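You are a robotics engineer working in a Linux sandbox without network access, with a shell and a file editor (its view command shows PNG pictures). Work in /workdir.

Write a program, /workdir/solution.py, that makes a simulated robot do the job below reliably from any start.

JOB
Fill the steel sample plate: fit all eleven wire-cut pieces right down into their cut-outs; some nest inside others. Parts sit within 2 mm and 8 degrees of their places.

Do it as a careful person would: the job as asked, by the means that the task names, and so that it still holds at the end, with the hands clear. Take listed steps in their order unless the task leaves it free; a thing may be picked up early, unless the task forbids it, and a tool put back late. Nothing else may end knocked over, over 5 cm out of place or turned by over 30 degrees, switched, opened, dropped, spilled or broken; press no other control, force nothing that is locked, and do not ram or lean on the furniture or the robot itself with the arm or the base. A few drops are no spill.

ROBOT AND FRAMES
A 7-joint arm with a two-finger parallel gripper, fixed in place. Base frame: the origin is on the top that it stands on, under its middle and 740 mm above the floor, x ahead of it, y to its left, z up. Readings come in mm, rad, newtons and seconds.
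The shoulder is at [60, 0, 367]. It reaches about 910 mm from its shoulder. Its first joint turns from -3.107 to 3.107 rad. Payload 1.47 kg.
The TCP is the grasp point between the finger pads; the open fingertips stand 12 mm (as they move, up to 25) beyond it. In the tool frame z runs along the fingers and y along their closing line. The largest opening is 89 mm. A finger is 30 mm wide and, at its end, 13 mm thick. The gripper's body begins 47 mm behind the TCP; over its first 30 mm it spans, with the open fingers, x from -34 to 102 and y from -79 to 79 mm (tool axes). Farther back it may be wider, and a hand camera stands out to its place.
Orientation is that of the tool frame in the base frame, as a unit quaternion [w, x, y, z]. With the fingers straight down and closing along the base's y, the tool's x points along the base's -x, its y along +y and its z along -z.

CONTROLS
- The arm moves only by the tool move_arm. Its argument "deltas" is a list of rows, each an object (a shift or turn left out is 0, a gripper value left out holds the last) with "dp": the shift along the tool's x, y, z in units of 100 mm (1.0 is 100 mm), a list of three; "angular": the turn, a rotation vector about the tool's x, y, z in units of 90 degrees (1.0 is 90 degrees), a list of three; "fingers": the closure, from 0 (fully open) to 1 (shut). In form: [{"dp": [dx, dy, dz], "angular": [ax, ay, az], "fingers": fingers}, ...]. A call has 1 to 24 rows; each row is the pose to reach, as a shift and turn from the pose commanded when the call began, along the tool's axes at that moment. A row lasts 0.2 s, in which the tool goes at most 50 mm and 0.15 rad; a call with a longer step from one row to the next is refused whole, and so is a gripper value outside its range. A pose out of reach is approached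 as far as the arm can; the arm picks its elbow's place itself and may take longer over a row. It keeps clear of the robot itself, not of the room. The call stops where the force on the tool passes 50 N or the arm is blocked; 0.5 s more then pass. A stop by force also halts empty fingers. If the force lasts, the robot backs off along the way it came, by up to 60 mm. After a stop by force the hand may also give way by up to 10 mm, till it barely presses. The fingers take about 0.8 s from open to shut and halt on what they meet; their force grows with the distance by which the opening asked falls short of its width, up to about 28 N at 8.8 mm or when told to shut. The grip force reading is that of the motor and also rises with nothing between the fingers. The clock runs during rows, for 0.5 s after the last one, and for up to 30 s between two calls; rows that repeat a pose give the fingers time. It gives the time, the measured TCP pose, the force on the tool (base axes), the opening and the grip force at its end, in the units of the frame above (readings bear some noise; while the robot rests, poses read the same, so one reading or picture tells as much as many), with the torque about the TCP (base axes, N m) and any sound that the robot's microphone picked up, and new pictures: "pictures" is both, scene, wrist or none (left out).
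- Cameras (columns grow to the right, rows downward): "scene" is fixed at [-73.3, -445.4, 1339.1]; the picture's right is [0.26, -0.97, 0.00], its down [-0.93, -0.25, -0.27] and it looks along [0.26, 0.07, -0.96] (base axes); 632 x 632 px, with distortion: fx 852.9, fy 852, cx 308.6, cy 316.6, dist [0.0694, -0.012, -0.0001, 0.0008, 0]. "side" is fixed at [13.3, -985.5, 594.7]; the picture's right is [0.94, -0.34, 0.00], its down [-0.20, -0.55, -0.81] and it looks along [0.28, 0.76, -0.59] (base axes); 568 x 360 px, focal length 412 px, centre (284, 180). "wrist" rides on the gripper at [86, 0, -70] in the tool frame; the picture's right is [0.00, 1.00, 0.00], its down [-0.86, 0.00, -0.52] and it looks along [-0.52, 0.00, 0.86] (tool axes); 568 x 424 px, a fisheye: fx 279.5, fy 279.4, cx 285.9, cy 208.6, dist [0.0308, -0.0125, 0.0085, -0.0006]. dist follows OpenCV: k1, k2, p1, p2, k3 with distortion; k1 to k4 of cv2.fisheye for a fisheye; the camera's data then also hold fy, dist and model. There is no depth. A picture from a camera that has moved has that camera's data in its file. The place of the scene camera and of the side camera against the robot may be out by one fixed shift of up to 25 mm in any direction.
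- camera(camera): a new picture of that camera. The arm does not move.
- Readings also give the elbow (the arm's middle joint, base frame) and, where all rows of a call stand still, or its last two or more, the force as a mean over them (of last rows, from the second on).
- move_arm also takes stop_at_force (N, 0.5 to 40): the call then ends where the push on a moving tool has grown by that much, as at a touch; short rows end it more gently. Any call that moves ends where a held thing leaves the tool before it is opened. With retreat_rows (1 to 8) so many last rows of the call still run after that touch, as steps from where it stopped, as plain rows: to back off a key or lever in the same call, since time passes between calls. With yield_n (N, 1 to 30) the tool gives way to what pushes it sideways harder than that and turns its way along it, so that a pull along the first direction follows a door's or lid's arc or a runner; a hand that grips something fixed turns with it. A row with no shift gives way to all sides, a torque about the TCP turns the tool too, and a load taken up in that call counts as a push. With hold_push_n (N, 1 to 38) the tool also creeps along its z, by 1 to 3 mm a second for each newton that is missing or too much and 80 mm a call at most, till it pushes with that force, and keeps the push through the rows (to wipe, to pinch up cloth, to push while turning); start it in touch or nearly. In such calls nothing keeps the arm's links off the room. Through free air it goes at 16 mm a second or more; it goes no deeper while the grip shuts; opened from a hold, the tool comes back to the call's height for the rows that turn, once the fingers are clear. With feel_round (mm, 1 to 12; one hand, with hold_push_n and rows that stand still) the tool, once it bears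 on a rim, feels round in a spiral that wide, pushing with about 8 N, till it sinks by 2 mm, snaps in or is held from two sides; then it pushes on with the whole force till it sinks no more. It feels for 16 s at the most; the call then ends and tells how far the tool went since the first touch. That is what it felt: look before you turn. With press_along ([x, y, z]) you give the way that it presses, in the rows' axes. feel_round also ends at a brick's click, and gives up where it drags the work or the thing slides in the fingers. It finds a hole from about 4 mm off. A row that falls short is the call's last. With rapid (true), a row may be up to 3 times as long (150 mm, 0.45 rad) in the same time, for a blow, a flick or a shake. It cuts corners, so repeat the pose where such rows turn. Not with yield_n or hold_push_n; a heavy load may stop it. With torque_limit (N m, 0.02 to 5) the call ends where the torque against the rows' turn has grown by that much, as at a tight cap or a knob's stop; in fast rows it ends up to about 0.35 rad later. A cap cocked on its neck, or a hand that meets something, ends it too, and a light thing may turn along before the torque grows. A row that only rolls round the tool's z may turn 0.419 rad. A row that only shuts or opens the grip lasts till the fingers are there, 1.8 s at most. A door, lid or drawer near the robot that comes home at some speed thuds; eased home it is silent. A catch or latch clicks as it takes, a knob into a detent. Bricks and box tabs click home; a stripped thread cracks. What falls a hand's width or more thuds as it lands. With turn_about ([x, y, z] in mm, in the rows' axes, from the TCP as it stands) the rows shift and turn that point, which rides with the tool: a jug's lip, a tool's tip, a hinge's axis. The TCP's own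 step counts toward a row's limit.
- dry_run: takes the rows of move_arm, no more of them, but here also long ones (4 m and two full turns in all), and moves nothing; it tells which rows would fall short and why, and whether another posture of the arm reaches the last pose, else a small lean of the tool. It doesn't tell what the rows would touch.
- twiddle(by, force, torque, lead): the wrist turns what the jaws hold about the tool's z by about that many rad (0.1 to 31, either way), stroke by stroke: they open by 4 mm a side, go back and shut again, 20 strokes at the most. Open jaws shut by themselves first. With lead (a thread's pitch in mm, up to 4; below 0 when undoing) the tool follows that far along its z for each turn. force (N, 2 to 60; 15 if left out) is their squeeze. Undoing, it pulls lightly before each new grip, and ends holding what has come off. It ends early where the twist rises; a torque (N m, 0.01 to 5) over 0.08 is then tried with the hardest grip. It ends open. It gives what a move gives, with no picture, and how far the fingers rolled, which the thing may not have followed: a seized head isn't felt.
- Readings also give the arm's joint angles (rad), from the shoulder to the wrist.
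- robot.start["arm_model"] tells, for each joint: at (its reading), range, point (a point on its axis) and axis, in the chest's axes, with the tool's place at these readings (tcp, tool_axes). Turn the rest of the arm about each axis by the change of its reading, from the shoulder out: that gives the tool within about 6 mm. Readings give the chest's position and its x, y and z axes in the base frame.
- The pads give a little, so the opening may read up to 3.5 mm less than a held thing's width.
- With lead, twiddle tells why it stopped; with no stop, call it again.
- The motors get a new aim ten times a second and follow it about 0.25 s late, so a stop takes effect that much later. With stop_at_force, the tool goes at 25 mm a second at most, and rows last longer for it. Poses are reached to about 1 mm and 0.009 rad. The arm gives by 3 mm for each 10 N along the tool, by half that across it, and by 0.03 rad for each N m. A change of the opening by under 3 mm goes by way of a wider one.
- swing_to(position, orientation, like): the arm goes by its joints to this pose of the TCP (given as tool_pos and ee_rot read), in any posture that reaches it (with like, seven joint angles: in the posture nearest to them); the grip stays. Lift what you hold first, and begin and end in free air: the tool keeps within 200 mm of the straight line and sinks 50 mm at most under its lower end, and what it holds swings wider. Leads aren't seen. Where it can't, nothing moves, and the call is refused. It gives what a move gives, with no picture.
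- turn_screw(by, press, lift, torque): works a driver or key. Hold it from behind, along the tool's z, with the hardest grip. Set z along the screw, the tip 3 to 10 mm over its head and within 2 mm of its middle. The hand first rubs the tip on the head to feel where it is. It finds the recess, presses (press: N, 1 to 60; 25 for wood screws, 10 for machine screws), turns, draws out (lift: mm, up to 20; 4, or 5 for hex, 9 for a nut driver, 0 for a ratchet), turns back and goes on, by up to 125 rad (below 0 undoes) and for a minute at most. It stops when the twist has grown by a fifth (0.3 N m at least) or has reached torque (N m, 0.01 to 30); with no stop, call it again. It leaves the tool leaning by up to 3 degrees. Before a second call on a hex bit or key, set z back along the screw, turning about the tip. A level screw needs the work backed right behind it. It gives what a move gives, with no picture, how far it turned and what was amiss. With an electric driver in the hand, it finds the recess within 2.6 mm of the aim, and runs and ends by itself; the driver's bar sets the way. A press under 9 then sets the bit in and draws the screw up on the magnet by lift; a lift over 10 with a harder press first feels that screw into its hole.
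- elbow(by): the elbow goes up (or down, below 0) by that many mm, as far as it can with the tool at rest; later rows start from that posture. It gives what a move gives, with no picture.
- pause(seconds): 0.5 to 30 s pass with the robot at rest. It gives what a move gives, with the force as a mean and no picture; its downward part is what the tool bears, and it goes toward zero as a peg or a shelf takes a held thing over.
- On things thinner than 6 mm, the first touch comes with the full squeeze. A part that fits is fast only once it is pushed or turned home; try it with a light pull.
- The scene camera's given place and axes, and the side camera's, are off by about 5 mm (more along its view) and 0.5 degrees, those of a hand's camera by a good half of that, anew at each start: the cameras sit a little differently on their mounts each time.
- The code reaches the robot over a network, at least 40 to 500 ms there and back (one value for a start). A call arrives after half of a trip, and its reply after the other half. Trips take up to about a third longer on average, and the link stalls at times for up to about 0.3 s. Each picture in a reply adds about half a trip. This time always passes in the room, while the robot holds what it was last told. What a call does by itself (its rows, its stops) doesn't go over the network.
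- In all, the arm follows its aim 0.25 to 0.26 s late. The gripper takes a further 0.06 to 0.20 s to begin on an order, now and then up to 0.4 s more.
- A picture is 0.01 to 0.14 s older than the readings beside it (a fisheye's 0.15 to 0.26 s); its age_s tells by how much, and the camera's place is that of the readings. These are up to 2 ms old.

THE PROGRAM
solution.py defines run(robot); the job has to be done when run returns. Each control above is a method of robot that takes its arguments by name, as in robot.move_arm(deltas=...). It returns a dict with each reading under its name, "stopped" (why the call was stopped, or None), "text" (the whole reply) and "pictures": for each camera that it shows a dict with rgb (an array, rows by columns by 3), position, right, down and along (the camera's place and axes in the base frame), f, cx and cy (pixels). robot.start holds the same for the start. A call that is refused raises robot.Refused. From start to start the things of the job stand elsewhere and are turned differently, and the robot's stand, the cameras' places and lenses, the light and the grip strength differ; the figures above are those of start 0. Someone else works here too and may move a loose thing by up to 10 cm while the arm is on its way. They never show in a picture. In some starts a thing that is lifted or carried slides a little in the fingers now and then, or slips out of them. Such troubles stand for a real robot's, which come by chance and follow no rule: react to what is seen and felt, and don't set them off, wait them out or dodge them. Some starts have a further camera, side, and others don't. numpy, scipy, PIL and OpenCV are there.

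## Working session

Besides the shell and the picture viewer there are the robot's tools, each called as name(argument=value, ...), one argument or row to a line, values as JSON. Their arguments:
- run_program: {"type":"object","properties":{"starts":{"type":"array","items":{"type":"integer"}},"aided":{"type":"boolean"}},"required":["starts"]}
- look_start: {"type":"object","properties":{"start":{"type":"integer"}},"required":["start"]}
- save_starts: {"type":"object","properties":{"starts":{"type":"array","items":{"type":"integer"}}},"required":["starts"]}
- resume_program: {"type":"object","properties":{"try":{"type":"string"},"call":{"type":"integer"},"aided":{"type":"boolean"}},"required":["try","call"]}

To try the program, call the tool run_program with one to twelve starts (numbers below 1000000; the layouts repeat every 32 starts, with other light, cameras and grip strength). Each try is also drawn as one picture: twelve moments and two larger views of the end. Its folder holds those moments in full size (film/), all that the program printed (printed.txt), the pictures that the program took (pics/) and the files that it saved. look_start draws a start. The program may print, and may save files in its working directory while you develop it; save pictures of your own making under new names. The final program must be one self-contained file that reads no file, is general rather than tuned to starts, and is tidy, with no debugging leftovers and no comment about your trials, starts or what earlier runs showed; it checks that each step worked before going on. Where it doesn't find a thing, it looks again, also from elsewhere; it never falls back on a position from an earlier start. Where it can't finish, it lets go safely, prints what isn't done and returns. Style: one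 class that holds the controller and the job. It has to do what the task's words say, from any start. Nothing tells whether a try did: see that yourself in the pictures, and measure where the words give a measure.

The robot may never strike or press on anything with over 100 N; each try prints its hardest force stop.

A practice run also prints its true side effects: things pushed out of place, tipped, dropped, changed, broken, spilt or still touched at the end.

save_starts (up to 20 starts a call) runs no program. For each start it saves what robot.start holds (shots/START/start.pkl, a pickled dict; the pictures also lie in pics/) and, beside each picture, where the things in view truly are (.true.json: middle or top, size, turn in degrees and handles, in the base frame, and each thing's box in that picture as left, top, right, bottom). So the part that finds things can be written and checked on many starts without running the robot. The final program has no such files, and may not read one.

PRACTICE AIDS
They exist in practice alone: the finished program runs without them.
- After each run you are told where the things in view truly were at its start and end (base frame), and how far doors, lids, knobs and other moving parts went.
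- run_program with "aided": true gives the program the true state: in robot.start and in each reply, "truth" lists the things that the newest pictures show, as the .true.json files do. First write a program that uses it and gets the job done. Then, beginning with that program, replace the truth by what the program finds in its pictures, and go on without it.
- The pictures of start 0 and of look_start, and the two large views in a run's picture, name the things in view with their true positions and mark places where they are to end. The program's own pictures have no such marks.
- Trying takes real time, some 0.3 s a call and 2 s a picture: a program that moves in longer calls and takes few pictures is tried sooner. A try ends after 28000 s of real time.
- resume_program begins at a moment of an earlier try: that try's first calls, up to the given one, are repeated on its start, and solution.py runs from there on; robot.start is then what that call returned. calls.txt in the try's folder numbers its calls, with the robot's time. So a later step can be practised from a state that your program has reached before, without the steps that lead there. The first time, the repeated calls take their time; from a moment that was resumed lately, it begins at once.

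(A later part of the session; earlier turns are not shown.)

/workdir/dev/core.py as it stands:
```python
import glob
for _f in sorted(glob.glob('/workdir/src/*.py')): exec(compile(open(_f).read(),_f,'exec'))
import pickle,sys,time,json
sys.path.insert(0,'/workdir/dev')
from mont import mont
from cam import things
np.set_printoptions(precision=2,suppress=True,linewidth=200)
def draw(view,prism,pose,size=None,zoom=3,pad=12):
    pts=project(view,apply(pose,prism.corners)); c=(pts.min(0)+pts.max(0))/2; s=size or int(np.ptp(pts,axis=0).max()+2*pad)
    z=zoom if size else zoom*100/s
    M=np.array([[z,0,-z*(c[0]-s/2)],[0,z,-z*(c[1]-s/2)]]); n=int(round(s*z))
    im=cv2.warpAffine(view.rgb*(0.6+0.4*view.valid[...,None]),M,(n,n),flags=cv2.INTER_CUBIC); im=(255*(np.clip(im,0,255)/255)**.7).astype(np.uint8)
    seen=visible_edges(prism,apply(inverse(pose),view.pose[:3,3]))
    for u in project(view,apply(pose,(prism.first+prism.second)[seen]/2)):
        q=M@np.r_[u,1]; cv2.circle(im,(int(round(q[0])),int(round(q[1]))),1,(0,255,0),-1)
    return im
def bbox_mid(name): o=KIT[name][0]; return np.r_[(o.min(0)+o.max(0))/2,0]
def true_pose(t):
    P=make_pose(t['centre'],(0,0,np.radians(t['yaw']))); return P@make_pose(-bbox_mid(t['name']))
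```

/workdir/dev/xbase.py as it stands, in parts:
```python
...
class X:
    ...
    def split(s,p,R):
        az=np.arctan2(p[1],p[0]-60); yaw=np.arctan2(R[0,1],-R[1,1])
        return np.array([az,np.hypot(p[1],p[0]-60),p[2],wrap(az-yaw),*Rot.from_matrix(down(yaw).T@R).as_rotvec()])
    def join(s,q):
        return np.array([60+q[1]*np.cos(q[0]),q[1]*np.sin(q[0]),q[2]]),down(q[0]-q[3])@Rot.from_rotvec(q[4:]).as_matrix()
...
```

```bash
cd /workdir && cut -c1-260 runs/007_start0/printed.txt | head -120; head -30 runs/007_start0/calls.txt | cut -c1-250; cat dev/t1.py dev/cam.py dev/mont.py
```

```text
[ 335.14 -329.9    22.  ] 1.5675593443064426 [ 3.04  0.12 -0.44] [ 1.41 -3.04  7.42] 0.7186140774570985
{'stopped': None, 'text': 'would fall short: row 2 (row 2: the arm is stretched; short by 632.0 mm and 0.0 rad; no clear posture reaches the last pose from here)', 'would fall short': 'row 2 (row 2: the arm is stretched; short by 632.0 mm and 0.0 rad; no clear
square block [ 284.81 -167.91   21.  ] 0.8457621971060563
grip 46.0 27.9 [-0.6, -0.6, -0.3]
   hand lift flat [-0.46  0.12  0.  ] [-0.    0.   -0.12] 0.83 free [-0.49  0.11  0.08] [ 0.26  0.23 -0.04] 0.83 [0.11, -0.19, -0.59]
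   hand above flat [-1.49 -0.19  0.  ] [-0.   -0.   -0.98] 0.27 free [-1.38 -0.81  0.13] [0.56 2.01 0.72] 0.24 [0.11, 0.3, -0.04]
  try 0 0 0 start err [-0.92  0.17  0.08] ok True end [  0.18  -0.43 -11.42] F [0.9, -0.2, 0.3] [-0.01, 0.02, 0.01] 0.1
   hand after flat [ 2.51  0.35 -0.01] [-0.   -0.   -1.39] 0.39 free [ 3.05  0.96 -0.64] [-4.26  3.33 -2.49] 0.43 [-0.12, 0.07, 0.09]
  try 0.8 0 0 start err [ 0.11 -0.64  0.25] ok True end [  0.01  -0.24 -11.85] F [0.4, -0.4, -0.3] [-0.01, 0.01, -0.01] 0.1
   hand after flat [-2.24  0.13  0.  ] [0.   0.   1.29] 0.26 free [-2.15  0.32  0.11] [-1.94  2.26  0.34] 0.27 [-0.27, 0.18, 0.3]
  try 0 0.8 0 start err [ 0.09 -0.14 -0.06] ok True end [  0.19  -0.24 -11.76] F [0.2, -0.1, 0.2] [-0.02, 0.0, 0.02] 0.1
   hand after flat [-0.5  -1.39  0.  ] [0.01 0.   2.98] 0.27 free [ 0.86 -1.32 -2.51] [5.67 0.91 4.69] 0.27 [0.14, 0.06, -0.07]
  try 1.4 0 0 start err [-0.21 -0.54  0.29] ok True end [ -0.51   0.66 -12.01] F [0.7, 0.9, 0.2] [0.01, 0.02, 0.04] 0.1
   hand after flat [-0.4  -0.41  0.  ] [0.   0.   0.39] 0.24 free [-0.99 -2.    1.03] [ 6.98 -1.59  6.2 ] 0.29 [-0.12, 0.07, -0.11]
  try 0 -1.4 0 start err [-0.29  0.9   0.25] ok True end [  0.51   0.1  -11.15] F [0.0, 1.4, 0.9] [0.0, -0.01, 0.01] 0.1
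   hand after flat [-1.19  1.44  0.  ] [-0.   -0.   -1.77] 0.21 free [ 0.11  1.51 -2.46] [-0.43 -1.7  -2.13] 0.22 [0.14, -0.13, 0.2]
  try 0 0 2 start err [-0.34 -0.6   1.03] ok True end [ -0.34  -0.3  -11.17] F [-0.1, 0.4, 0.5] [0.01, 0.04, -0.03] 0.1
   hand after flat [-0.8  -1.14  0.  ] [0.   0.   1.61] 0.25 free [ 3.32 -2.59 -6.34] [5.42 0.1  5.51] 0.27 [0.13, 0.02, 0.18]
  try 0 0 -4 start err [0.16 0.53 0.63] ok True end [ -1.14  -0.17 -10.27] F [0.1, -0.6, 0.3] [-0.01, 0.0, 0.02] 0.1
   hand after flat [ 0.09 -1.34  0.  ] [0.02 0.01 9.53] 0.26 free [ 0.62 -1.22 -0.61] [-1.77  3.77  9.73] 0.28 [0.06, 0.29, 0.17]
  try -2 0 0 start err [ 0.44  0.68 -0.14] ok True end [  0.34   0.88 -11.14] F [-0.1, -0.4, 0.2] [-0.04, -0.02, 0.02] 0.1
   hand after flat [-0.57  1.14  0.  ] [ 0.   -0.    2.97] 0.28 free [ 1.32  0.48 -2.57] [6.35 2.12 6.83] 0.36 [-0.18, 0.03, -0.01]
  try 0 2.5 0 start err [ 0.02  0.53 -0.22] ok True end [ -0.18  -0.47 -11.72] F [0.4, 0.7, 0.6] [-0.02, -0.01, 0.0] 0.1
   hand after flat [ 0.33 -1.46 -0.  ] [ 0.   -0.    1.13] 0.28 free [ 3.2  -2.36 -4.94] [ 4.86 -4.45  4.48] 0.25 [0.03, -0.11, -0.16]
  try 0 0 0 start err [-0.94 -0.08 -0.5 ] ok True end [  0.06   0.52 -11.4 ] F [-0.1, 0.3, -0.4] [-0.02, 0.01, 0.03] 0.1
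flatted disc [ 317.75 -517.07   21.  ] 0.8915022122160059
grip 22.1 28.4 [-1.0, -1.3, 0.1]
   hand lift flat [-0.34 -0.11 -0.  ] [ 0.    0.   -0.56] 0.99 free [ 0.19 -0.24 -0.61] [0.89 0.06 1.22] 0.99 [0.5, 0.08, -0.72]
   hand above flat [ 0.32  0.05 -0.  ] [-0.    0.   -0.67] 0.88 free [ 0.95  0.   -0.62] [0.62 1.66 0.57] 0.97 [0.13, 0.08, -1.03]
  try 0 0 0 start err [-0.16  0.06  0.26] ok False end [-0.66 -0.24 -1.54] F [-0.6, 0.6, 0.6] [0.01, 0.06, 0.02] 22.1
     feel end [ -1.06   0.06 -10.24] F [-0.6, 0.1, 2.1] 159.3 stopped in row 3: it sank and bears again, or is held from two sides; the commanded pose is now the measured one
   hand after flat [-0.15  0.05 -0.  ] [ 0.01 -0.   -1.62] 0.85 free [ 0.68  0.01 -0.88] [ 0.93  1.43 -0.39] 0.90 [-0.05, 0.1, -1.01]
  try 0.8 0 0 start err [ 0.19 -0.17  0.57] ok True end [ -0.91  -0.27 -10.33] F [-5.8, 0.5, 4.5] [-0.03, 0.11, 0.06] 22.1
   hand after flat [ 0.01 -0.1  -0.  ] [-0.   -0.    1.72] 0.90 free [ 0.78 -0.2  -0.84] [1.26 1.29 3.71] 0.97 [0.37, -0.23, -1.06]
  try 0 0.8 0 start err [-0.11  0.73  0.08] ok True end [  0.29  -0.17 -10.12] F [-0.9, 0.2, 2.0] [0.01, 0.04, 0.03] 22.1
   hand after flat [-0.08 -0.   -0.  ] [ 0.    0.   -0.26] 0.82 free [ 1.23 -0.41 -1.29] [2.05 1.64 4.  ] 0.88 [-0.11, 0.26, -0.95]
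  try 1.4 0 0 start err [ 0.21 -0.45  0.44] ok True end [ -0.39  -1.15 -10.36] F [-2.7, 0.9, 3.3] [-0.02, 0.04, -0.02] 22.1
   hand after flat [0.09 0.03 0.  ] [-0.   -0.    0.45] 0.90 free [ 0.88 -0.07 -0.86] [1.19 1.42 2.49] 0.97 [0.06, 0.12, -0.89]
  try 0 -1.4 0 start err [ 0.25 -0.06  0.17] ok False end [ 0.75 -0.26 -0.33] F [0.4, -1.3, -0.1] [0.01, -0.03, -0.02] 22.1
     feel end [ -2.35   0.34 -10.23] F [0.2, -0.5, 1.2] 192.7 stopped in row 3: it sank and bears again, or is held from two sides; the commanded pose is now the measured one
   hand after flat [-0.15  0.07 -0.  ] [ 0.01 -0.   -1.29] 0.82 free [ 0.58  0.13 -0.77] [ 0.38  1.46 -0.66] 0.89 [0.01, 0.15, -0.98]
  try 0 0 2 start err [ 0.11 -0.19 -0.91] ok False end [-0.29 -0.19 -1.61] F [0.1, 0.2, 0.8] [0.02, -0.01, -0.02] 22.1
     feel end [ -0.89   0.51 -10.81] F [-0.3, 0.6, 1.7] 202.0 stopped in row 3: it sank and bears again, or is held from two sides; the commanded pose is now the measured one
   hand after flat [-0.36  0.05 -0.  ] [ 0.01 -0.01 -2.31] 0.70 free [ 1.   -0.01 -1.47] [-0.35  1.17 -3.45] 0.90 [0.19, 0.01, -0.98]
  try 0 0 -4 start err [ 0.5   0.57 -0.36] ok False end [ 1.   -0.13 -1.06] F [-0.8, -0.1, 1.0] [0.02, -0.03, -0.02] 22.1
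     feel end [-2.8  -1.03 -4.26] F [0.2, 0.2, 0.2] 216.3 stopped in row 3: it sank and bears again, or is held from two sides; the commanded pose is now the measured one
   hand after flat [-0.42  0.5  -0.01] [-0.24 -0.37 -9.09] 0.60 free [ 0.89 -0.48 -1.96] [ 3.1  -1.38  3.43] 0.93 [0.05, -0.07, -0.86]
  try -2 0 0 start err [-0.55 -0.79  0.6 ] ok False end [ 0.75 -0.89 -2.1 ] F [-1.3, -0.2, 0.6] [0.02, 0.0, 0.03] 22.1
     feel end [-2.05  2.51 -4.1 ] F [1.1, 0.9, 1.0] 234.2 stopped in row 3: it sank and bears again, or is held from two sides; the commanded pose is now the measured one
   hand after flat [-1.4  -0.47  0.02] [-0.01 -0.3  -9.07] 0.59 free [ 0.72 -0.66 -2.92] [ 0.54 -2.01 -6.14] 0.77 [0.07, 0.08, -0.92]
  try 0 2.5 0 start err [-0.52 -0.61 -0.63] ok False end [ 1.08 -1.21 -3.23] F [-1.1, -0.2, -0.3] [0.03, -0.01, 0.01] 22.1
   hand after flat [-1.    0.2  -0.02] [-0.02  0.    1.22] 0.50 free [ 2.48 -0.44 -3.64] [2.82 1.72 6.46] 0.83 [-0.24, 0.05, -0.67]
  try 0 0 0 start err [-0.38  0.42  0.52] ok False end [ 0.62  0.12 -3.68] F [-0.1, 0.2, 0.4] [-0.01, 0.0, 0.02] 22.1
gear [360.05 -36.92  21.  ] 0.8381876180149924
grip 50.9 27.7 [-0.2, 0.3, 0.3]
   hand lift flat [-0.13  0.13  0.  ] [ 0.   -0.    0.12] 0.80 free [ 0.15  0.16 -0.36] [-0.13 -0.35  0.09] 0.80 [0.17, 0.06, -1.64]
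   hand above flat [ 0.06 -0.02  0.  ] [-0.    0.    0.09] 0.75 free [ 0.72  0.   -0.72] [-0.08  0.24  0.07] 0.79 [-0.07, -0.19, -1.64]
  try 0 0 0 start err [ 1.33  0.56 -0.24] ok False end [ 1.73 -1.04  0.06] F [-2.0, 3.9, 10.9] [0.13, 0.04, 0.02] 50.9
     feel end [ 0.33  0.16 -7.64] F [-0.1, -0.8, -1.2] 287.5 stopped in row 3: it sank and bears again, or is held from two sides; the commanded pose is now the measured one
   hand after flat [-0.03 -0.04 -0.  ] [ 0.    0.   -0.02] 0.74 free [ 0.61 -0.01 -0.81] [ 0.06 -0.44 -0.  ] 0.79 [0.28, -0.47, -1.83]
  try 0.8 0 0 start err [-0.13 -0.09  0.25] ok False end [ 0.07  0.01 -0.65] F [-0.5, 0.4, -1.9] [-0.01, 0.02, 0.02] 50.9
     feel end [-0.33  0.41 -8.05] F [0.0, -0.1, -2.3] 297.7 stopped in row 3: it sank and bears again, or is held from two sides; the commanded pose is now the measured one
   hand after flat [-0.29  0.02 -0.  ] [-0.   -0.    0.01] 0.72 free [ 0.72  0.05 -1.05] [0.13 0.58 0.09] 0.77 [0.21, 0.02, -1.77]
  try 0 0.8 0 start err [-0.59 -0.93 -0.85] ok True end [-0.39 -0.63 -8.05] F [0.5, -0.2, -2.1] [-0.04, 0.01, 0.04] 50.9
   hand after flat [-0.15  0.   -0.  ] [ 0.   -0.   -0.01] 0.72 free [ 0.88  0.02 -0.99] [0.1  1.   0.01] 0.78 [0.14, 0.14, -1.94]
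  try 1.4 0 0 start err [ 0.17 -0.19 -1.11] ok False end [ 0.07 -0.79 -0.61] F [-0.2, -0.2, 0.6] [-0.03, -0.02, 0.03] 50.9
     feel end [-0.83  1.11 -8.21] F [0.6, 1.0, -0.4] 317.7 stopped in row 3: it sank and bears again, or is held from two sides; the commanded pose is now the measured one
   hand after flat [-0.09 -0.01 -0.  ] [-0.    0.   -0.09] 0.71 free [ 0.97  0.01 -1.11] [0.18 0.58 0.02] 0.79 [0.14, 0.14, -2.04]
  try 0 -1.4 0 start err [-0.22  0.58  0.09] ok False end [ 0.38 -0.92 -0.51] F [-3.0, 3.3, 11.0] [0.18, 0.02, -0.01] 50.9
     feel end [ 0.98  1.78 -7.91] F [0.5, -0.7, -1.2] 330.2 stopped in row 3: it sank and bears again, or is held from two sides; the commanded pose is now the measured one
   hand after flat [-0.    0.01 -0.  ] [-0.   -0.    0.01] 0.68 free [ 1.14  0.03 -1.39] [ 0.24 -0.37  0.13] 0.79 [0.08, -0.02, -1.88]
  try 0 0 2 start err [ 0.23 -0.04  0.36] ok True end [-0.17 -0.14 -1.54] F [-2.6, 4.1, 9.1] [-0.07, 0.13, -0.18] 50.9
   hand after flat [-0.19 -0.01 -0.  ] [-0.    0.    0.11] 0.62 free [ 1.28 -0.03 -1.56] [ 0.55 -0.34  0.2 ] 0.72 [-0.06, 0.13, -1.97]
  try 0 0 -4 start err [-0.03  0.59  0.21] ok True end [ 0.27 -1.01 -0.79] F [-1.8, 3.1, 10.9] [-0.02, -0.14, 0.07] 50.9
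   hand after flat [-0.04 -0.   -0.  ] [ 0.   -0.   -0.14] 0.72 free [ 1.09  0.   -1.25] [ 0.3   0.08 -0.05] 0.82 [-0.22, 1.21, 2.95]
  try -2 0 0 start err [-0.24 -0.27  0.59] ok True end [ 0.96 -0.97 -5.31] F [2.3, -1.4, -1.3] [0.0, -0.02, 0.05] 50.9
   hand after flat [ 0.05 -0.01  0.  ] [-0.    0.    0.07] 0.64 free [ 1.32  0.04 -1.45] [0.04 0.09 0.07] 0.76 [-0.06, -0.06, -1.81]
  try 0 2.5 0 start err [ 0.14 -0.84 -0.17] ok False end [ 0.94 -1.84 -0.87] F [-1.3, 3.6, 11.2] [0.01, 0.03, 0.02] 50.9
     feel end [-1.66 -1.64 -8.07] F [1.2, -1.3, -1.2] 359.7 stopped in row 3: it sank and bears again, or is held from two sides; the commanded pose is now the measured one
   hand after flat [-0.29  0.01 -0.  ] [-0.   -0.    0.13] 0.61 free [ 1.07  0.05 -1.63] [ 0.2  -0.36  0.07] 0.77 [-0.29, 0.19, -1.95]
  try 0 0 0 start err [0.29 0.41 0.19] ok True end [ 0.09  0.31 -6.81] F [0.2, 0.2, -1.5] [-0.02, -0.02, -0.01] 50.9
1 1.0 s move_arm
2 2.4 s swing_to
3 3.4 s move_arm
4 4.7 s pause
5 4.9 s camera
6 6.0 s move_arm
7 12.3 s swing_to
8 13.5 s move_arm
9 14.8 s pause
10 15.1 s camera
11 16.5 s move_arm
12 20.3 s swing_to
13 21.5 s move_arm
14 22.7 s pause
15 23.0 s camera
16 24.2 s move_arm
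17 26.7 s swing_to
18 27.9 s move_arm
19 29.2 s pause
20 29.4 s camera
21 30.9 s dry_run
22 32.2 s move_arm
23 33.3 s move_arm
24 35.5 s swing_to
25 36.6 s move_arm
26 37.9 s pause
27 38.1 s camera
28 39.3 s move_arm
29 40.6 s pause
30 40.8 s camera
from core import *
L=pickle.load(open('runs/005_start0/log.pkl','rb'))
V=[make_view(c['pictures']['wrist'],opening=88.7) for c in L]
plate=make_prism([mirrored([(102.5,-65),(107.5,-60),(107.5,60),(102.5,65)])]+cut_outs('plate'),12,4)
P0=make_pose((336,-331,22),(0,0,np.pi/2+.01))
BIG=1e6
for idx in (range(32),range(8),(0,3,5),(1,3,5,7),(1,4,7),(8,12,17,22,29)):
    vs=[V[i] for i in idx]
    for v in vs: v.pose=v.given
    t=time.time(); r=fit_pose(plate,P0,vs,(12,8,5,3,2,2),(0,0,BIG,1e12,1e12,0),mount=np.eye(4))
    print(list(idx)[:8],r.pose[:3,3],np.degrees(turn_of(r.pose)),'mount',r.mount[:3,3],turn_of(r.mount)*1e3,'q %.2f'%r.quality,'%.1fs'%(time.time()-t))
    if len(vs)==32: R=r
for v in V: v.pose=v.given@R.mount
out=[]
for i in range(32):
    r=fit_pose(plate,R.pose,[V[i]],(3,2,2),(0,0,BIG,1e12,1e12,0)); out.append(np.r_[r.pose[:2,3]-R.pose[:2,3],np.degrees(yaw_of(r.pose)-yaw_of(R.pose)),r.quality])
print('single',np.mean(out,0),np.std(out,0))
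r=fit_pose(plate,R.pose,V[:32],(2,2,2),mount=R.mount); print('free',r.pose[:3,3],np.degrees(turn_of(r.pose)),r.mount[:3,3],turn_of(r.mount)*1e3)
for v in V: v.pose=v.given@R.mount
ims=[]
for n,(o,h,*_) in KIT.items():
    idx=[i for i,c in enumerate(L) if c['tag']==n and i not in (32,34)]
    T=things(L[idx[-1]])[n]
    if T['tilt']>40: continue
    pr=make_prism([o]+cut_outs(n),h,2.5)
    r=fit_pose(pr,true_pose(T),[V[i] for i in idx],(12,8,5,3,2,2))
    print(n,r.pose[:3,3]-true_pose(T)[:3,3],'tilt %.2f'%np.degrees(tilt_of(r.pose)),'dyaw %.2f q %.2f'%(np.degrees(wrap(yaw_of(r.pose)-np.radians(T['yaw']))),r.quality))
    s=''
    for i in idx:
        q=fit_pose(pr,r.pose,[V[i]],(4,3,2,2),(0,0,BIG,1e12,1e12,0)); s+=str(np.r_[q.pose[:2,3]-r.pose[:2,3],np.degrees(wrap(yaw_of(q.pose)-yaw_of(r.pose)))])+'%.2f '%q.quality
    print('     ',s); ims.append(draw(V[idx[1]],pr,r.pose))
ims.append(cv2.resize(draw(V[1],plate,R.pose,zoom=6),(300,300),interpolation=cv2.INTER_AREA))
mont(ims,5,'pics/a.png')
import numpy as np, cv2
def proj(c,P):
    R=np.array([c['right'],c['down'],c['along']]); q=(np.asarray(P,float)-c['position'])@R.T
    r=np.hypot(q[...,0],q[...,1]); th=np.arctan2(r,q[...,2]); k=c['dist']; t2=th*th
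    d=th*(1+t2*(k[0]+t2*(k[1]+t2*(k[2]+t2*k[3]))))/np.maximum(r,1e-9)
    return np.stack([c['cx']+c['f']*d*q[...,0],c['cy']+c['fy']*d*q[...,1]],-1)
def things(c):
    return {t['name']:t for t in (c['truth']['things'] if isinstance(c['truth'],dict) else c['truth'])}
def projp(c,P):
    R=np.array([c['right'],c['down'],c['along']]); q=(np.asarray(P,float)-c['position'])@R.T
    x=q[...,:2]/q[...,2:]; r2=(x*x).sum(-1,keepdims=True); k=c.get('dist',[0,0,0,0,0])
    return x*(1+k[0]*r2+k[1]*r2*r2)*c['f']+[c['cx'],c['cy']]
import pickle,sys,numpy as np
from PIL import Image,ImageDraw
def mont(ims,cols,path,labels=None):
    h=max(i.shape[0] for i in ims); w=max(i.shape[1] for i in ims); rows=-(-len(ims)//cols)
    M=Image.new('RGB',(w*cols,h*rows)); d=ImageDraw.Draw(M)
    for k,i in enumerate(ims):
        M.paste(Image.fromarray(i),(k%cols*w,k//cols*h))
        if labels: d.text((k%cols*w+2,k//cols*h+2),str(labels[k]),fill=(255,255,0))
    M.save(path)
```

View /workdir/start0/pics/000_scene.png

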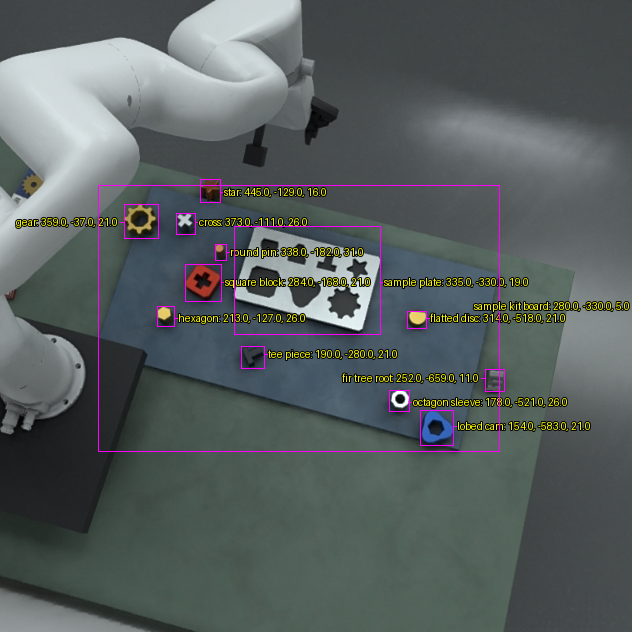

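View /workdir/start0/pics/000_wrist.png

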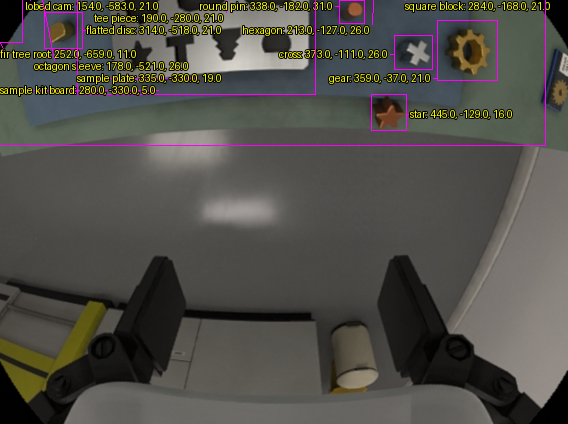

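```bash
cd /workdir && cat tab.py; ls shots/0 shots/0/pics; python3 - <<'E'
import json,glob
t=json.load(open(glob.glob('/workdir/shots/0/pics/*scene*.true.json')[0]))
print(json.dumps(t)[:2500])
E
cat dev/ortho.py | head -60
```

```text
import json,glob,pickle,collections
C=collections.defaultdict(collections.Counter)
for s in range(40):
    T={}
    for c in ['scene','wrist','side']:
        try:
            for t in json.load(open(f'shots/{s}/pics/000_{c}.true.json'))['things']: T[t['name']]=t
        except FileNotFoundError: pass
    d=pickle.load(open(f'shots/{s}/start.pkl','rb'))
    P=T.get('sample plate',{'centre':None,'yaw':None}); B=T.get('sample kit board',{'centre':None,'yaw':None})
    if s>20:
      print(s,len(T),len(d['pictures']),d['tool_pos'],'plate',P['centre'],P['yaw'],'board',B['centre'],B['yaw'])
      print('    ',[(n,[int(v) for v in t['centre']],t.get('tilt')) for n,t in T.items() if not n.startswith('sample') and not 'case' in n and (t.get('tilt') or t.get('foot_top_z',[0])[0]!=10)])
    if s<32:
      for n,t in T.items():
        tl=t.get('tilt',-1)
        C[n]['up' if tl==0 else 'lean' if tl<45 else 'lying' if tl<135 else 'flip']+=1
for n in C: print(n,dict(C[n]))
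shots/0:
pics
start.pkl

shots/0/pics:
000_scene.json
000_scene.png
000_scene.true.json
000_side.json
000_side.png
000_side.true.json
000_wrist.json
000_wrist.png
000_wrist.true.json
{"time_s": 0.0, "things": [{"name": "gear", "centre": [359.0, -37.0, 21.0], "size": [53.0, 53.0, 22.0], "yaw": 16.0, "tilt": 0, "foot_top_z": [10.0, 32.0], "box": [124, 204, 158, 238]}, {"name": "lobed cam", "centre": [154.0, -583.0, 21.0], "size": [51.0, 48.0, 22.0], "yaw": -58.0, "tilt": 0, "foot_top_z": [10.0, 32.0], "box": [420, 410, 453, 445]}, {"name": "square block", "centre": [284.0, -168.0, 21.0], "size": [46.0, 46.0, 22.0], "yaw": -16.0, "tilt": 0, "foot_top_z": [10.0, 32.0], "box": [185, 264, 221, 301]}, {"name": "star", "centre": [445.0, -129.0, 16.0], "size": [34.0, 32.0, 22.0], "yaw": 26.0, "tilt": 23, "foot_top_z": [-3.0, 34.0], "box": [200, 179, 220, 202]}, {"name": "tee piece", "centre": [190.0, -280.0, 21.0], "size": [30.0, 29.0, 22.0], "yaw": 40.0, "tilt": 0, "foot_top_z": [10.0, 32.0], "box": [241, 346, 264, 368]}, {"name": "fir tree root", "centre": [252.0, -659.0, 11.0], "size": [28.0, 32.0, 22.0], "yaw": 9.0, "tilt": 90, "foot_top_z": [-8.0, 29.0], "box": [485, 369, 504, 391]}, {"name": "flatted disc", "centre": [314.0, -518.0, 21.0], "size": [28.0, 22.0, 22.0], "yaw": 99.0, "tilt": 0, "foot_top_z": [10.0, 32.0], "box": [407, 311, 426, 328]}, {"name": "octagon sleeve", "centre": [178.0, -521.0, 26.0], "size": [27.0, 27.0, 32.0], "yaw": -85.0, "tilt": 0, "foot_top_z": [10.0, 42.0], "box": [389, 390, 409, 411]}, {"name": "hexagon", "centre": [213.0, -127.0, 26.0], "size": [21.0, 24.0, 32.0], "yaw": 112.0, "tilt": 0, "foot_top_z": [10.0, 42.0], "box": [157, 306, 174, 326]}, {"name": "cross", "centre": [373.0, -111.0, 26.0], "size": [27.0, 27.0, 32.0], "yaw": 157.0, "tilt":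 0, "foot_top_z": [10.0, 42.0], "box": [176, 213, 195, 234]}, {"name": "round pin", "centre": [338.0, -182.0, 31.0], "size": [14.0, 14.0, 42.0], "yaw": -50.0, "tilt": 0, "foot_top_z": [10.0, 52.0], "box": [215, 244, 226, 260]}, {"name": "sample plate", "centre": [335.0, -330.0, 19.0], "size": [215.0, 130.0, 18.0], "yaw": 90.0, "tilt": 0, "foot_top_z": [10.0, 28.0], "box": [234, 226, 380, 334]}, {"name": "sample kit board", "centre": [280.0, -330.0, 5.0], "size": [600.0, 300.0, 10.0], "yaw": 90.0, "tilt": 0, "foot_top_z": [0.0, 10.0], "box": [98, 185, 499, 451]}]}
import pickle,sys,cv2,numpy as np
sys.path.insert(0,'dev')
from mont import *
from cam import *
from scipy.spatial.transform import Rotation as Rot
from scipy.optimize import least_squares
from scipy.ndimage import map_coordinates, gaussian_filter
L=pickle.load(open('runs/005_start0/log.pkl','rb'))
def fix(w,x):
    R=np.array([w['right'],w['down'],w['along']]).T; u,_,v=np.linalg.svd(R); R=u@v
    R2=R@Rot.from_rotvec(x[3:6]).as_matrix(); d=dict(w); d['position']=w['position']+R@x[:3]; d['right'],d['down'],d['along']=R2.T; return d
if __name__=='__main__':
    # mount regression
    A=[];B=[]
    for c in L:
        r=c['prev']; w=c['pictures']['wrist']; q=r['ee_rot']; R=Rot.from_quat(q[1:]+q[:1]).as_matrix()
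        A.append(R.T@(w['position']-r['tool_pos'])); B.append(Rot.from_matrix(R.T@np.array([w['right'],w['down'],w['along']]).T).as_rotvec())
    print(np.mean(A,0),np.std(A,0),np.mean(B,0),np.std(B,0)); print(Rot.from_rotvec(np.mean(B,0)).as_matrix().round(4))
    V=[c['pictures']['wrist'] for c in L[:32]]
    gx,gy=np.meshgrid(np.arange(275,396,0.8),np.arange(-432,-228,0.8)); G=np.stack([gx,gy,gx*0+28],-1).reshape(-1,3)
    def feat(w,s):
        g=w['rgb'].astype(np.float32).mean(2); b=1/(1+np.exp(-(g-72)/6)); return gaussian_filter(b,s)
    x=np.zeros(6)
    for s in (4,2,1):
        F=[feat(w,s) for w in V]
        M=[]
        for w in V:
            u=proj(fix(w,x),G); M.append((u[:,0]>70)&(u[:,0]<500)&(u[:,1]>12)&(u[:,1]<245))
        M=np.array(M)
        def res(x):
            S=np.array([map_coordinates(f,proj(fix(w,x),G).T[::-1],order=1) for f,w in zip(F,V)])
            m=(S*M).sum(0)/np.maximum(M.sum(0),1); return (S-m)[M]
        r=least_squares(res,x,x_scale=[1,1,1,.01,.01,.01],diff_step=None,max_nfev=10,jac=lambda x:np.stack([(res(x+np.eye(6)[i]*h)-res(x-np.eye(6)[i]*h))/2/h for i,h in enumerate([.2]*3+[.002]*3)],1)); x=r.x; print(s,x,r.cost)
    np.save('dev/x0.npy',x)
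    k=8
    a,b=np.meshgrid(np.arange(-112,112,1/k),np.arange(70,-70,-1/k)) # plate frame: a along base y, b along -x
    G=np.stack([335-b,-330+a,a*0+28],-1)
    acc=0;ws=0
    for w in V:
        w=fix(w,x); u=proj(w,G).astype(np.float32); d=G-w['position']; n=np.linalg.norm(d,axis=-1)
        wt=((u[...,0]>70)&(u[...,0]<500)&(u[...,1]>5)&(u[...,1]<245))*(-d[...,2]/n)**8*(100/n)**4
        acc=acc+cv2.remap(w['rgb'],u[...,0],u[...,1],cv2.INTER_CUBIC)*wt[...,None]; ws=ws+wt
    im=(acc/ws[...,None]); im=(255*(np.clip(im,0,255)/255)**0.7).astype(np.uint8)
    cv2.imwrite('pics/ortho.png',im[...,::-1])
```

```bash
cd /workdir && python3 - <<'E'
import json,glob,numpy as np
for s in range(32):
    T={}
    for f in glob.glob(f'/workdir/shots/{s}/pics/*.true.json'):
        t=json.load(open(f)); t=t['things'] if isinstance(t,dict) else t
        for x in t: T[x['name']]=x
    p=T.get('sample plate')
    out=[]
    for n,x in T.items():
        if n in('sample plate','sample kit board') or 'centre' not in x: continue
        if x.get('tilt',0)>2: 
            c=np.array(x['centre']); a=np.radians(p['yaw']); d=c[:2]-p['centre'][:2]; l=np.array([np.cos(a)*d[0]+np.sin(a)*d[1],-np.sin(a)*d[0]+np.cos(a)*d[1]-55])
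            out.append(f"{n.split()[-1]}:t{x['tilt']:.0f} z{c[2]:.0f} b({l[0]:.0f},{l[1]:.0f}) r{np.hypot(c[0]-60,c[1]):.0f}")
    print(s,p['centre'][:2],p['yaw'],len(T),'; '.join(out))
E
```

```text
0 [335.0, -330.0] 90.0 13 star:t23 z16 b(201,-165) r406; root:t90 z11 b(-329,28) r686
1 [335.0, 270.0] 90.0 13 cam:t19 z20 b(-305,6) r217; star:t24 z16 b(141,-163) r562
2 [335.0, 70.0] 90.0 14 cam:t15 z17 b(-319,-47) r365; block:t18 z18 b(-310,125) r258; disc:t27 z16 b(-290,-163) r442
3 [330.0, 335.0] 180.0 13 gear:t21 z19 b(307,-91) r373; cam:t16 z17 b(-159,-166) r619; star:t26 z16 b(143,-163) r461; root:t28 z19 b(-261,-156) r687
4 [335.0, 70.0] 90.0 13 cam:t16 z16 b(-269,171) r205; star:t28 z16 b(125,-161) r428; sleeve:t90 z14 b(-165,-177) r408
5 [335.0, -330.0] 90.0 13 gear:t18 z18 b(310,-23) r244; star:t27 z17 b(101,-160) r444
6 [470.0, 4.0] 135.0 13 cam:t15 z16 b(-158,170) r451; hexagon:t90 z11 b(320,-171) r410
7 [335.0, 270.0] 90.0 15 star:t26 z18 b(202,-159) r605
8 [335.0, 170.0] 90.0 15 gear:t13 z17 b(319,34) r523; block:t16 z18 b(-309,-153) r398; root:t28 z14 b(-315,-60) r315Traceback (most recent call last):
  File "<stdin>", line 12, in <module>
TypeError: 'NoneType' object is not subscriptable
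```

```bash
cd /workdir && cat > dev/layouts.py <<'E'
import json,glob,numpy as np
for s in range(32):
    T={}
    for s2 in (s,s+32):
      for f in glob.glob(f'/workdir/shots/{s2}/pics/*.true.json'):
        t=json.load(open(f)); t=t['things'] if isinstance(t,dict) else t
        for x in t: T[x['name']]=x
    p=T.get('sample plate')
    if p is None:
        b=T.get('sample kit board'); 
        if b is None: print(s,'none',list(T)); continue
        a=np.radians(b['yaw']); p={'yaw':b['yaw'],'centre':np.array(b['centre'])-55*np.array([-np.sin(a),np.cos(a),0])}
    out=[]
    for n,x in T.items():
        if n in('sample plate','sample kit board') or 'centre' not in x or 'case' in n: continue
        c=np.array(x['centre']); a=np.radians(p['yaw']); d=c[:2]-p['centre'][:2]; l=np.array([np.cos(a)*d[0]+np.sin(a)*d[1],-np.sin(a)*d[0]+np.cos(a)*d[1]-55])
        r=np.hypot(c[0]-60,c[1])
        if x.get('tilt',0)>2 or r<200 or x['foot_top_z'][0]!=10: 
            out.append(f"{n.split()[-1]}:t{x['tilt']:.0f} z{c[2]:.0f} ({l[0]:.0f},{l[1]:.0f}) r{r:.0f}")
    print(s,np.round(p['centre'][:2]),p['yaw'],len(T),'; '.join(out))
E
python3 dev/layouts.py
```

```text
0 [ 335. -330.] 90.0 13 star:t23 z16 (201,-165) r406; root:t90 z11 (-329,28) r686; hexagon:t0 z26 (203,67) r199
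1 [335. 270.] 90.0 13 gear:t0 z11 (328,28) r628; cam:t19 z20 (-305,6) r217; star:t24 z16 (141,-163) r562; root:t0 z21 (-212,107) r127
2 [335.  70.] 90.0 15 cam:t15 z17 (-319,-47) r365; block:t18 z18 (-310,125) r258; star:t0 z21 (18,58) r184; disc:t27 z16 (-290,-163) r442; hexagon:t0 z16 (334,-60) r492
3 [330. 335.] 180.0 13 gear:t21 z19 (307,-91) r373; cam:t16 z17 (-159,-166) r619; star:t26 z16 (143,-163) r461; root:t28 z19 (-261,-156) r687
4 [335.  70.] 90.0 14 gear:t0 z11 (330,-36) r475; cam:t16 z16 (-269,171) r205; block:t0 z11 (-336,-82) r402; star:t28 z16 (125,-161) r428; piece:t0 z21 (54,72) r193; root:t0 z21 (-191,62) r199; sleeve:t90 z14 (-165,-177) r408
5 [ 335. -330.] 90.0 13 gear:t18 z18 (310,-23) r244; block:t0 z11 (-248,180) r579; star:t27 z17 (101,-160) r444; root:t0 z11 (-330,86) r673; disc:t0 z11 (-318,-49) r702
6 [470.   4.] 135.0 14 cam:t15 z16 (-158,170) r451; disc:t0 z11 (-313,-12) r650; hexagon:t90 z11 (320,-171) r410; pin:t0 z21 (175,-163) r416
7 [335. 270.] 90.0 15 gear:t0 z11 (329,43) r625; star:t26 z18 (202,-159) r605; root:t0 z11 (-331,1) r227; sleeve:t0 z26 (-269,116) r104; pin:t0 z21 (63,-158) r504
8 [335. 170.] 90.0 15 gear:t13 z17 (319,34) r523; block:t16 z18 (-309,-153) r398; star:t0 z11 (57,-174) r455; root:t28 z14 (-315,-60) r315; disc:t0 z11 (-314,49) r224; pin:t0 z21 (146,-182) r511
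9 none ['gear', 'lobed cam', 'square block', 'star', 'tee piece', 'fir tree root', 'flatted disc', 'octagon sleeve', 'hexagon', 'cross', 'round pin', 'blue parts case', 'red parts case']
10 [ 335. -130.] 90.0 13 gear:t13 z17 (319,49) r255; block:t0 z11 (-206,188) r338; piece:t0 z21 (96,55) r168; root:t90 z11 (-331,-42) r530; hexagon:t0 z16 (200,-171) r397; pin:t0 z21 (164,-179) r400
11 [330. 335.] -180.0 12 cam:t15 z15 (-324,-84) r697; pin:t90 z7 (77,-167) r487
12 [335.  70.] 90.0 13 gear:t17 z18 (313,56) r417; cam:t16 z17 (-315,148) r255; block:t14 z17 (-317,36) r308; piece:t0 z21 (40,54) r199
13 [470.   4.] 135.0 13 gear:t0 z21 (235,85) r161; star:t0 z11 (326,-71) r311; disc:t90 z11 (-285,-175) r705; sleeve:t0 z16 (-252,165) r544
14 [470.   4.] 135.0 14 block:t16 z17 (-21,-166) r508; star:t0 z21 (237,55) r190; root:t24 z16 (-221,162) r514; disc:t0 z11 (-330,-83) r695; pin:t0 z21 (81,-163) r451
15 [335. 270.] 90.0 13 cam:t0 z21 (-299,88) r135; disc:t90 z12 (-188,-178) r406; cross:t90 z13 (338,-108) r691
16 [330. 335.] 180.0 13 cam:t16 z15 (-326,-0) r658; disc:t90 z11 (-324,131) r612; pin:t0 z21 (325,-93) r377
17 [ 335. -130.] 90.0 13 cam:t15 z16 (-107,-170) r456; block:t0 z11 (-168,183) r300; piece:t0 z21 (47,48) r191; cross:t0 z16 (321,-25) r311
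18 [335. 270.] 90.0 13 gear:t0 z11 (333,19) r636; block:t21 z18 (-301,-154) r375; star:t23 z17 (81,-163) r520; root:t0 z21 (-172,76) r174; sleeve:t0 z16 (-324,10) r217; pin:t0 z21 (200,-175) r614
19 [330. 335.] -180.0 14 gear:t0 z11 (332,-23) r309; cam:t0 z11 (-331,-45) r683; block:t0 z11 (-263,178) r543; root:t0 z11 (-329,62) r637
20 [330. 335.] -180.0 14 gear:t16 z18 (227,-163) r445; block:t0 z11 (-340,-61) r699; star:t0 z11 (-107,-174) r590; root:t90 z11 (-326,158) r608; disc:t0 z11 (-231,169) r513; sleeve:t0 z16 (-328,26) r650; hexagon:t90 z11 (323,-122) r405; cross:t24 z20 (-28,-167) r537
21 none ['gear', 'lobed cam', 'square block', 'star', 'tee piece', 'fir tree root', 'flatted disc', 'octagon sleeve', 'hexagon', 'cross', 'round pin', 'blue parts case', 'red parts case', 'brown mailer left inner wall', 'brown mailer left wall top']
22 [364. 110.] 135.0 13 cam:t15 z17 (-272,168) r415; block:t0 z11 (-332,38) r510; root:t0 z11 (-322,-66) r550; hexagon:t90 z11 (125,-170) r408; cross:t90 z14 (333,43) r276
23 [ 335. -330.] 90.0 13 cam:t20 z19 (-209,-158) r658; block:t0 z11 (-236,187) r567; sleeve:t0 z16 (-339,66) r686
24 [470.   4.] 135.0 13 star:t0 z11 (91,-170) r453; disc:t90 z11 (-193,173) r484; cross:t0 z16 (-35,-172) r522; pin:t0 z21 (332,14) r228
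25 [470.   4.] 135.0 13 gear:t0 z21 (285,42) r196; cam:t0 z11 (-187,190) r476; star:t27 z18 (298,-159) r397; root:t0 z11 (-323,8) r652
26 [470.   4.] 135.0 14 gear:t12 z16 (326,14) r228; cam:t0 z11 (-338,-55) r690; star:t24 z16 (149,-163) r424; root:t25 z18 (-279,159) r572; disc:t0 z11 (-327,142) r622
27 [ 335. -330.] 90.0 13 cam:t17 z16 (-81,-171) r567; disc:t0 z11 (-331,74) r677; cross:t90 z14 (48,-177) r487
28 [335. -30.] 90.0 13 cam:t0 z11 (-335,11) r421; star:t0 z11 (103,-169) r396; disc:t90 z11 (-273,-174) r497; cross:t0 z16 (330,-99) r438; pin:t0 z21 (324,-47) r397
29 [470.   4.] 135.0 13 block:t13 z17 (-320,146) r614; root:t0 z11 (-202,188) r491; hexagon:t0 z16 (156,-165) r424
30 [335.  70.] 90.0 13 block:t0 z11 (-333,106) r287; star:t20 z15 (256,-169) r508; disc:t0 z11 (-337,-68) r393; sleeve:t0 z16 (61,-172) r413; cross:t0 z16 (130,-171) r439
31 [ 335. -330.] 90.0 14 cam:t22 z17 (-312,-12) r683; star:t27 z17 (39,-161) r479; root:t0 z11 (-218,189) r549; disc:t90 z11 (-45,-170) r541; hexagon:t90 z11 (106,-177) r456; cross:t0 z16 (326,-54) r274
```

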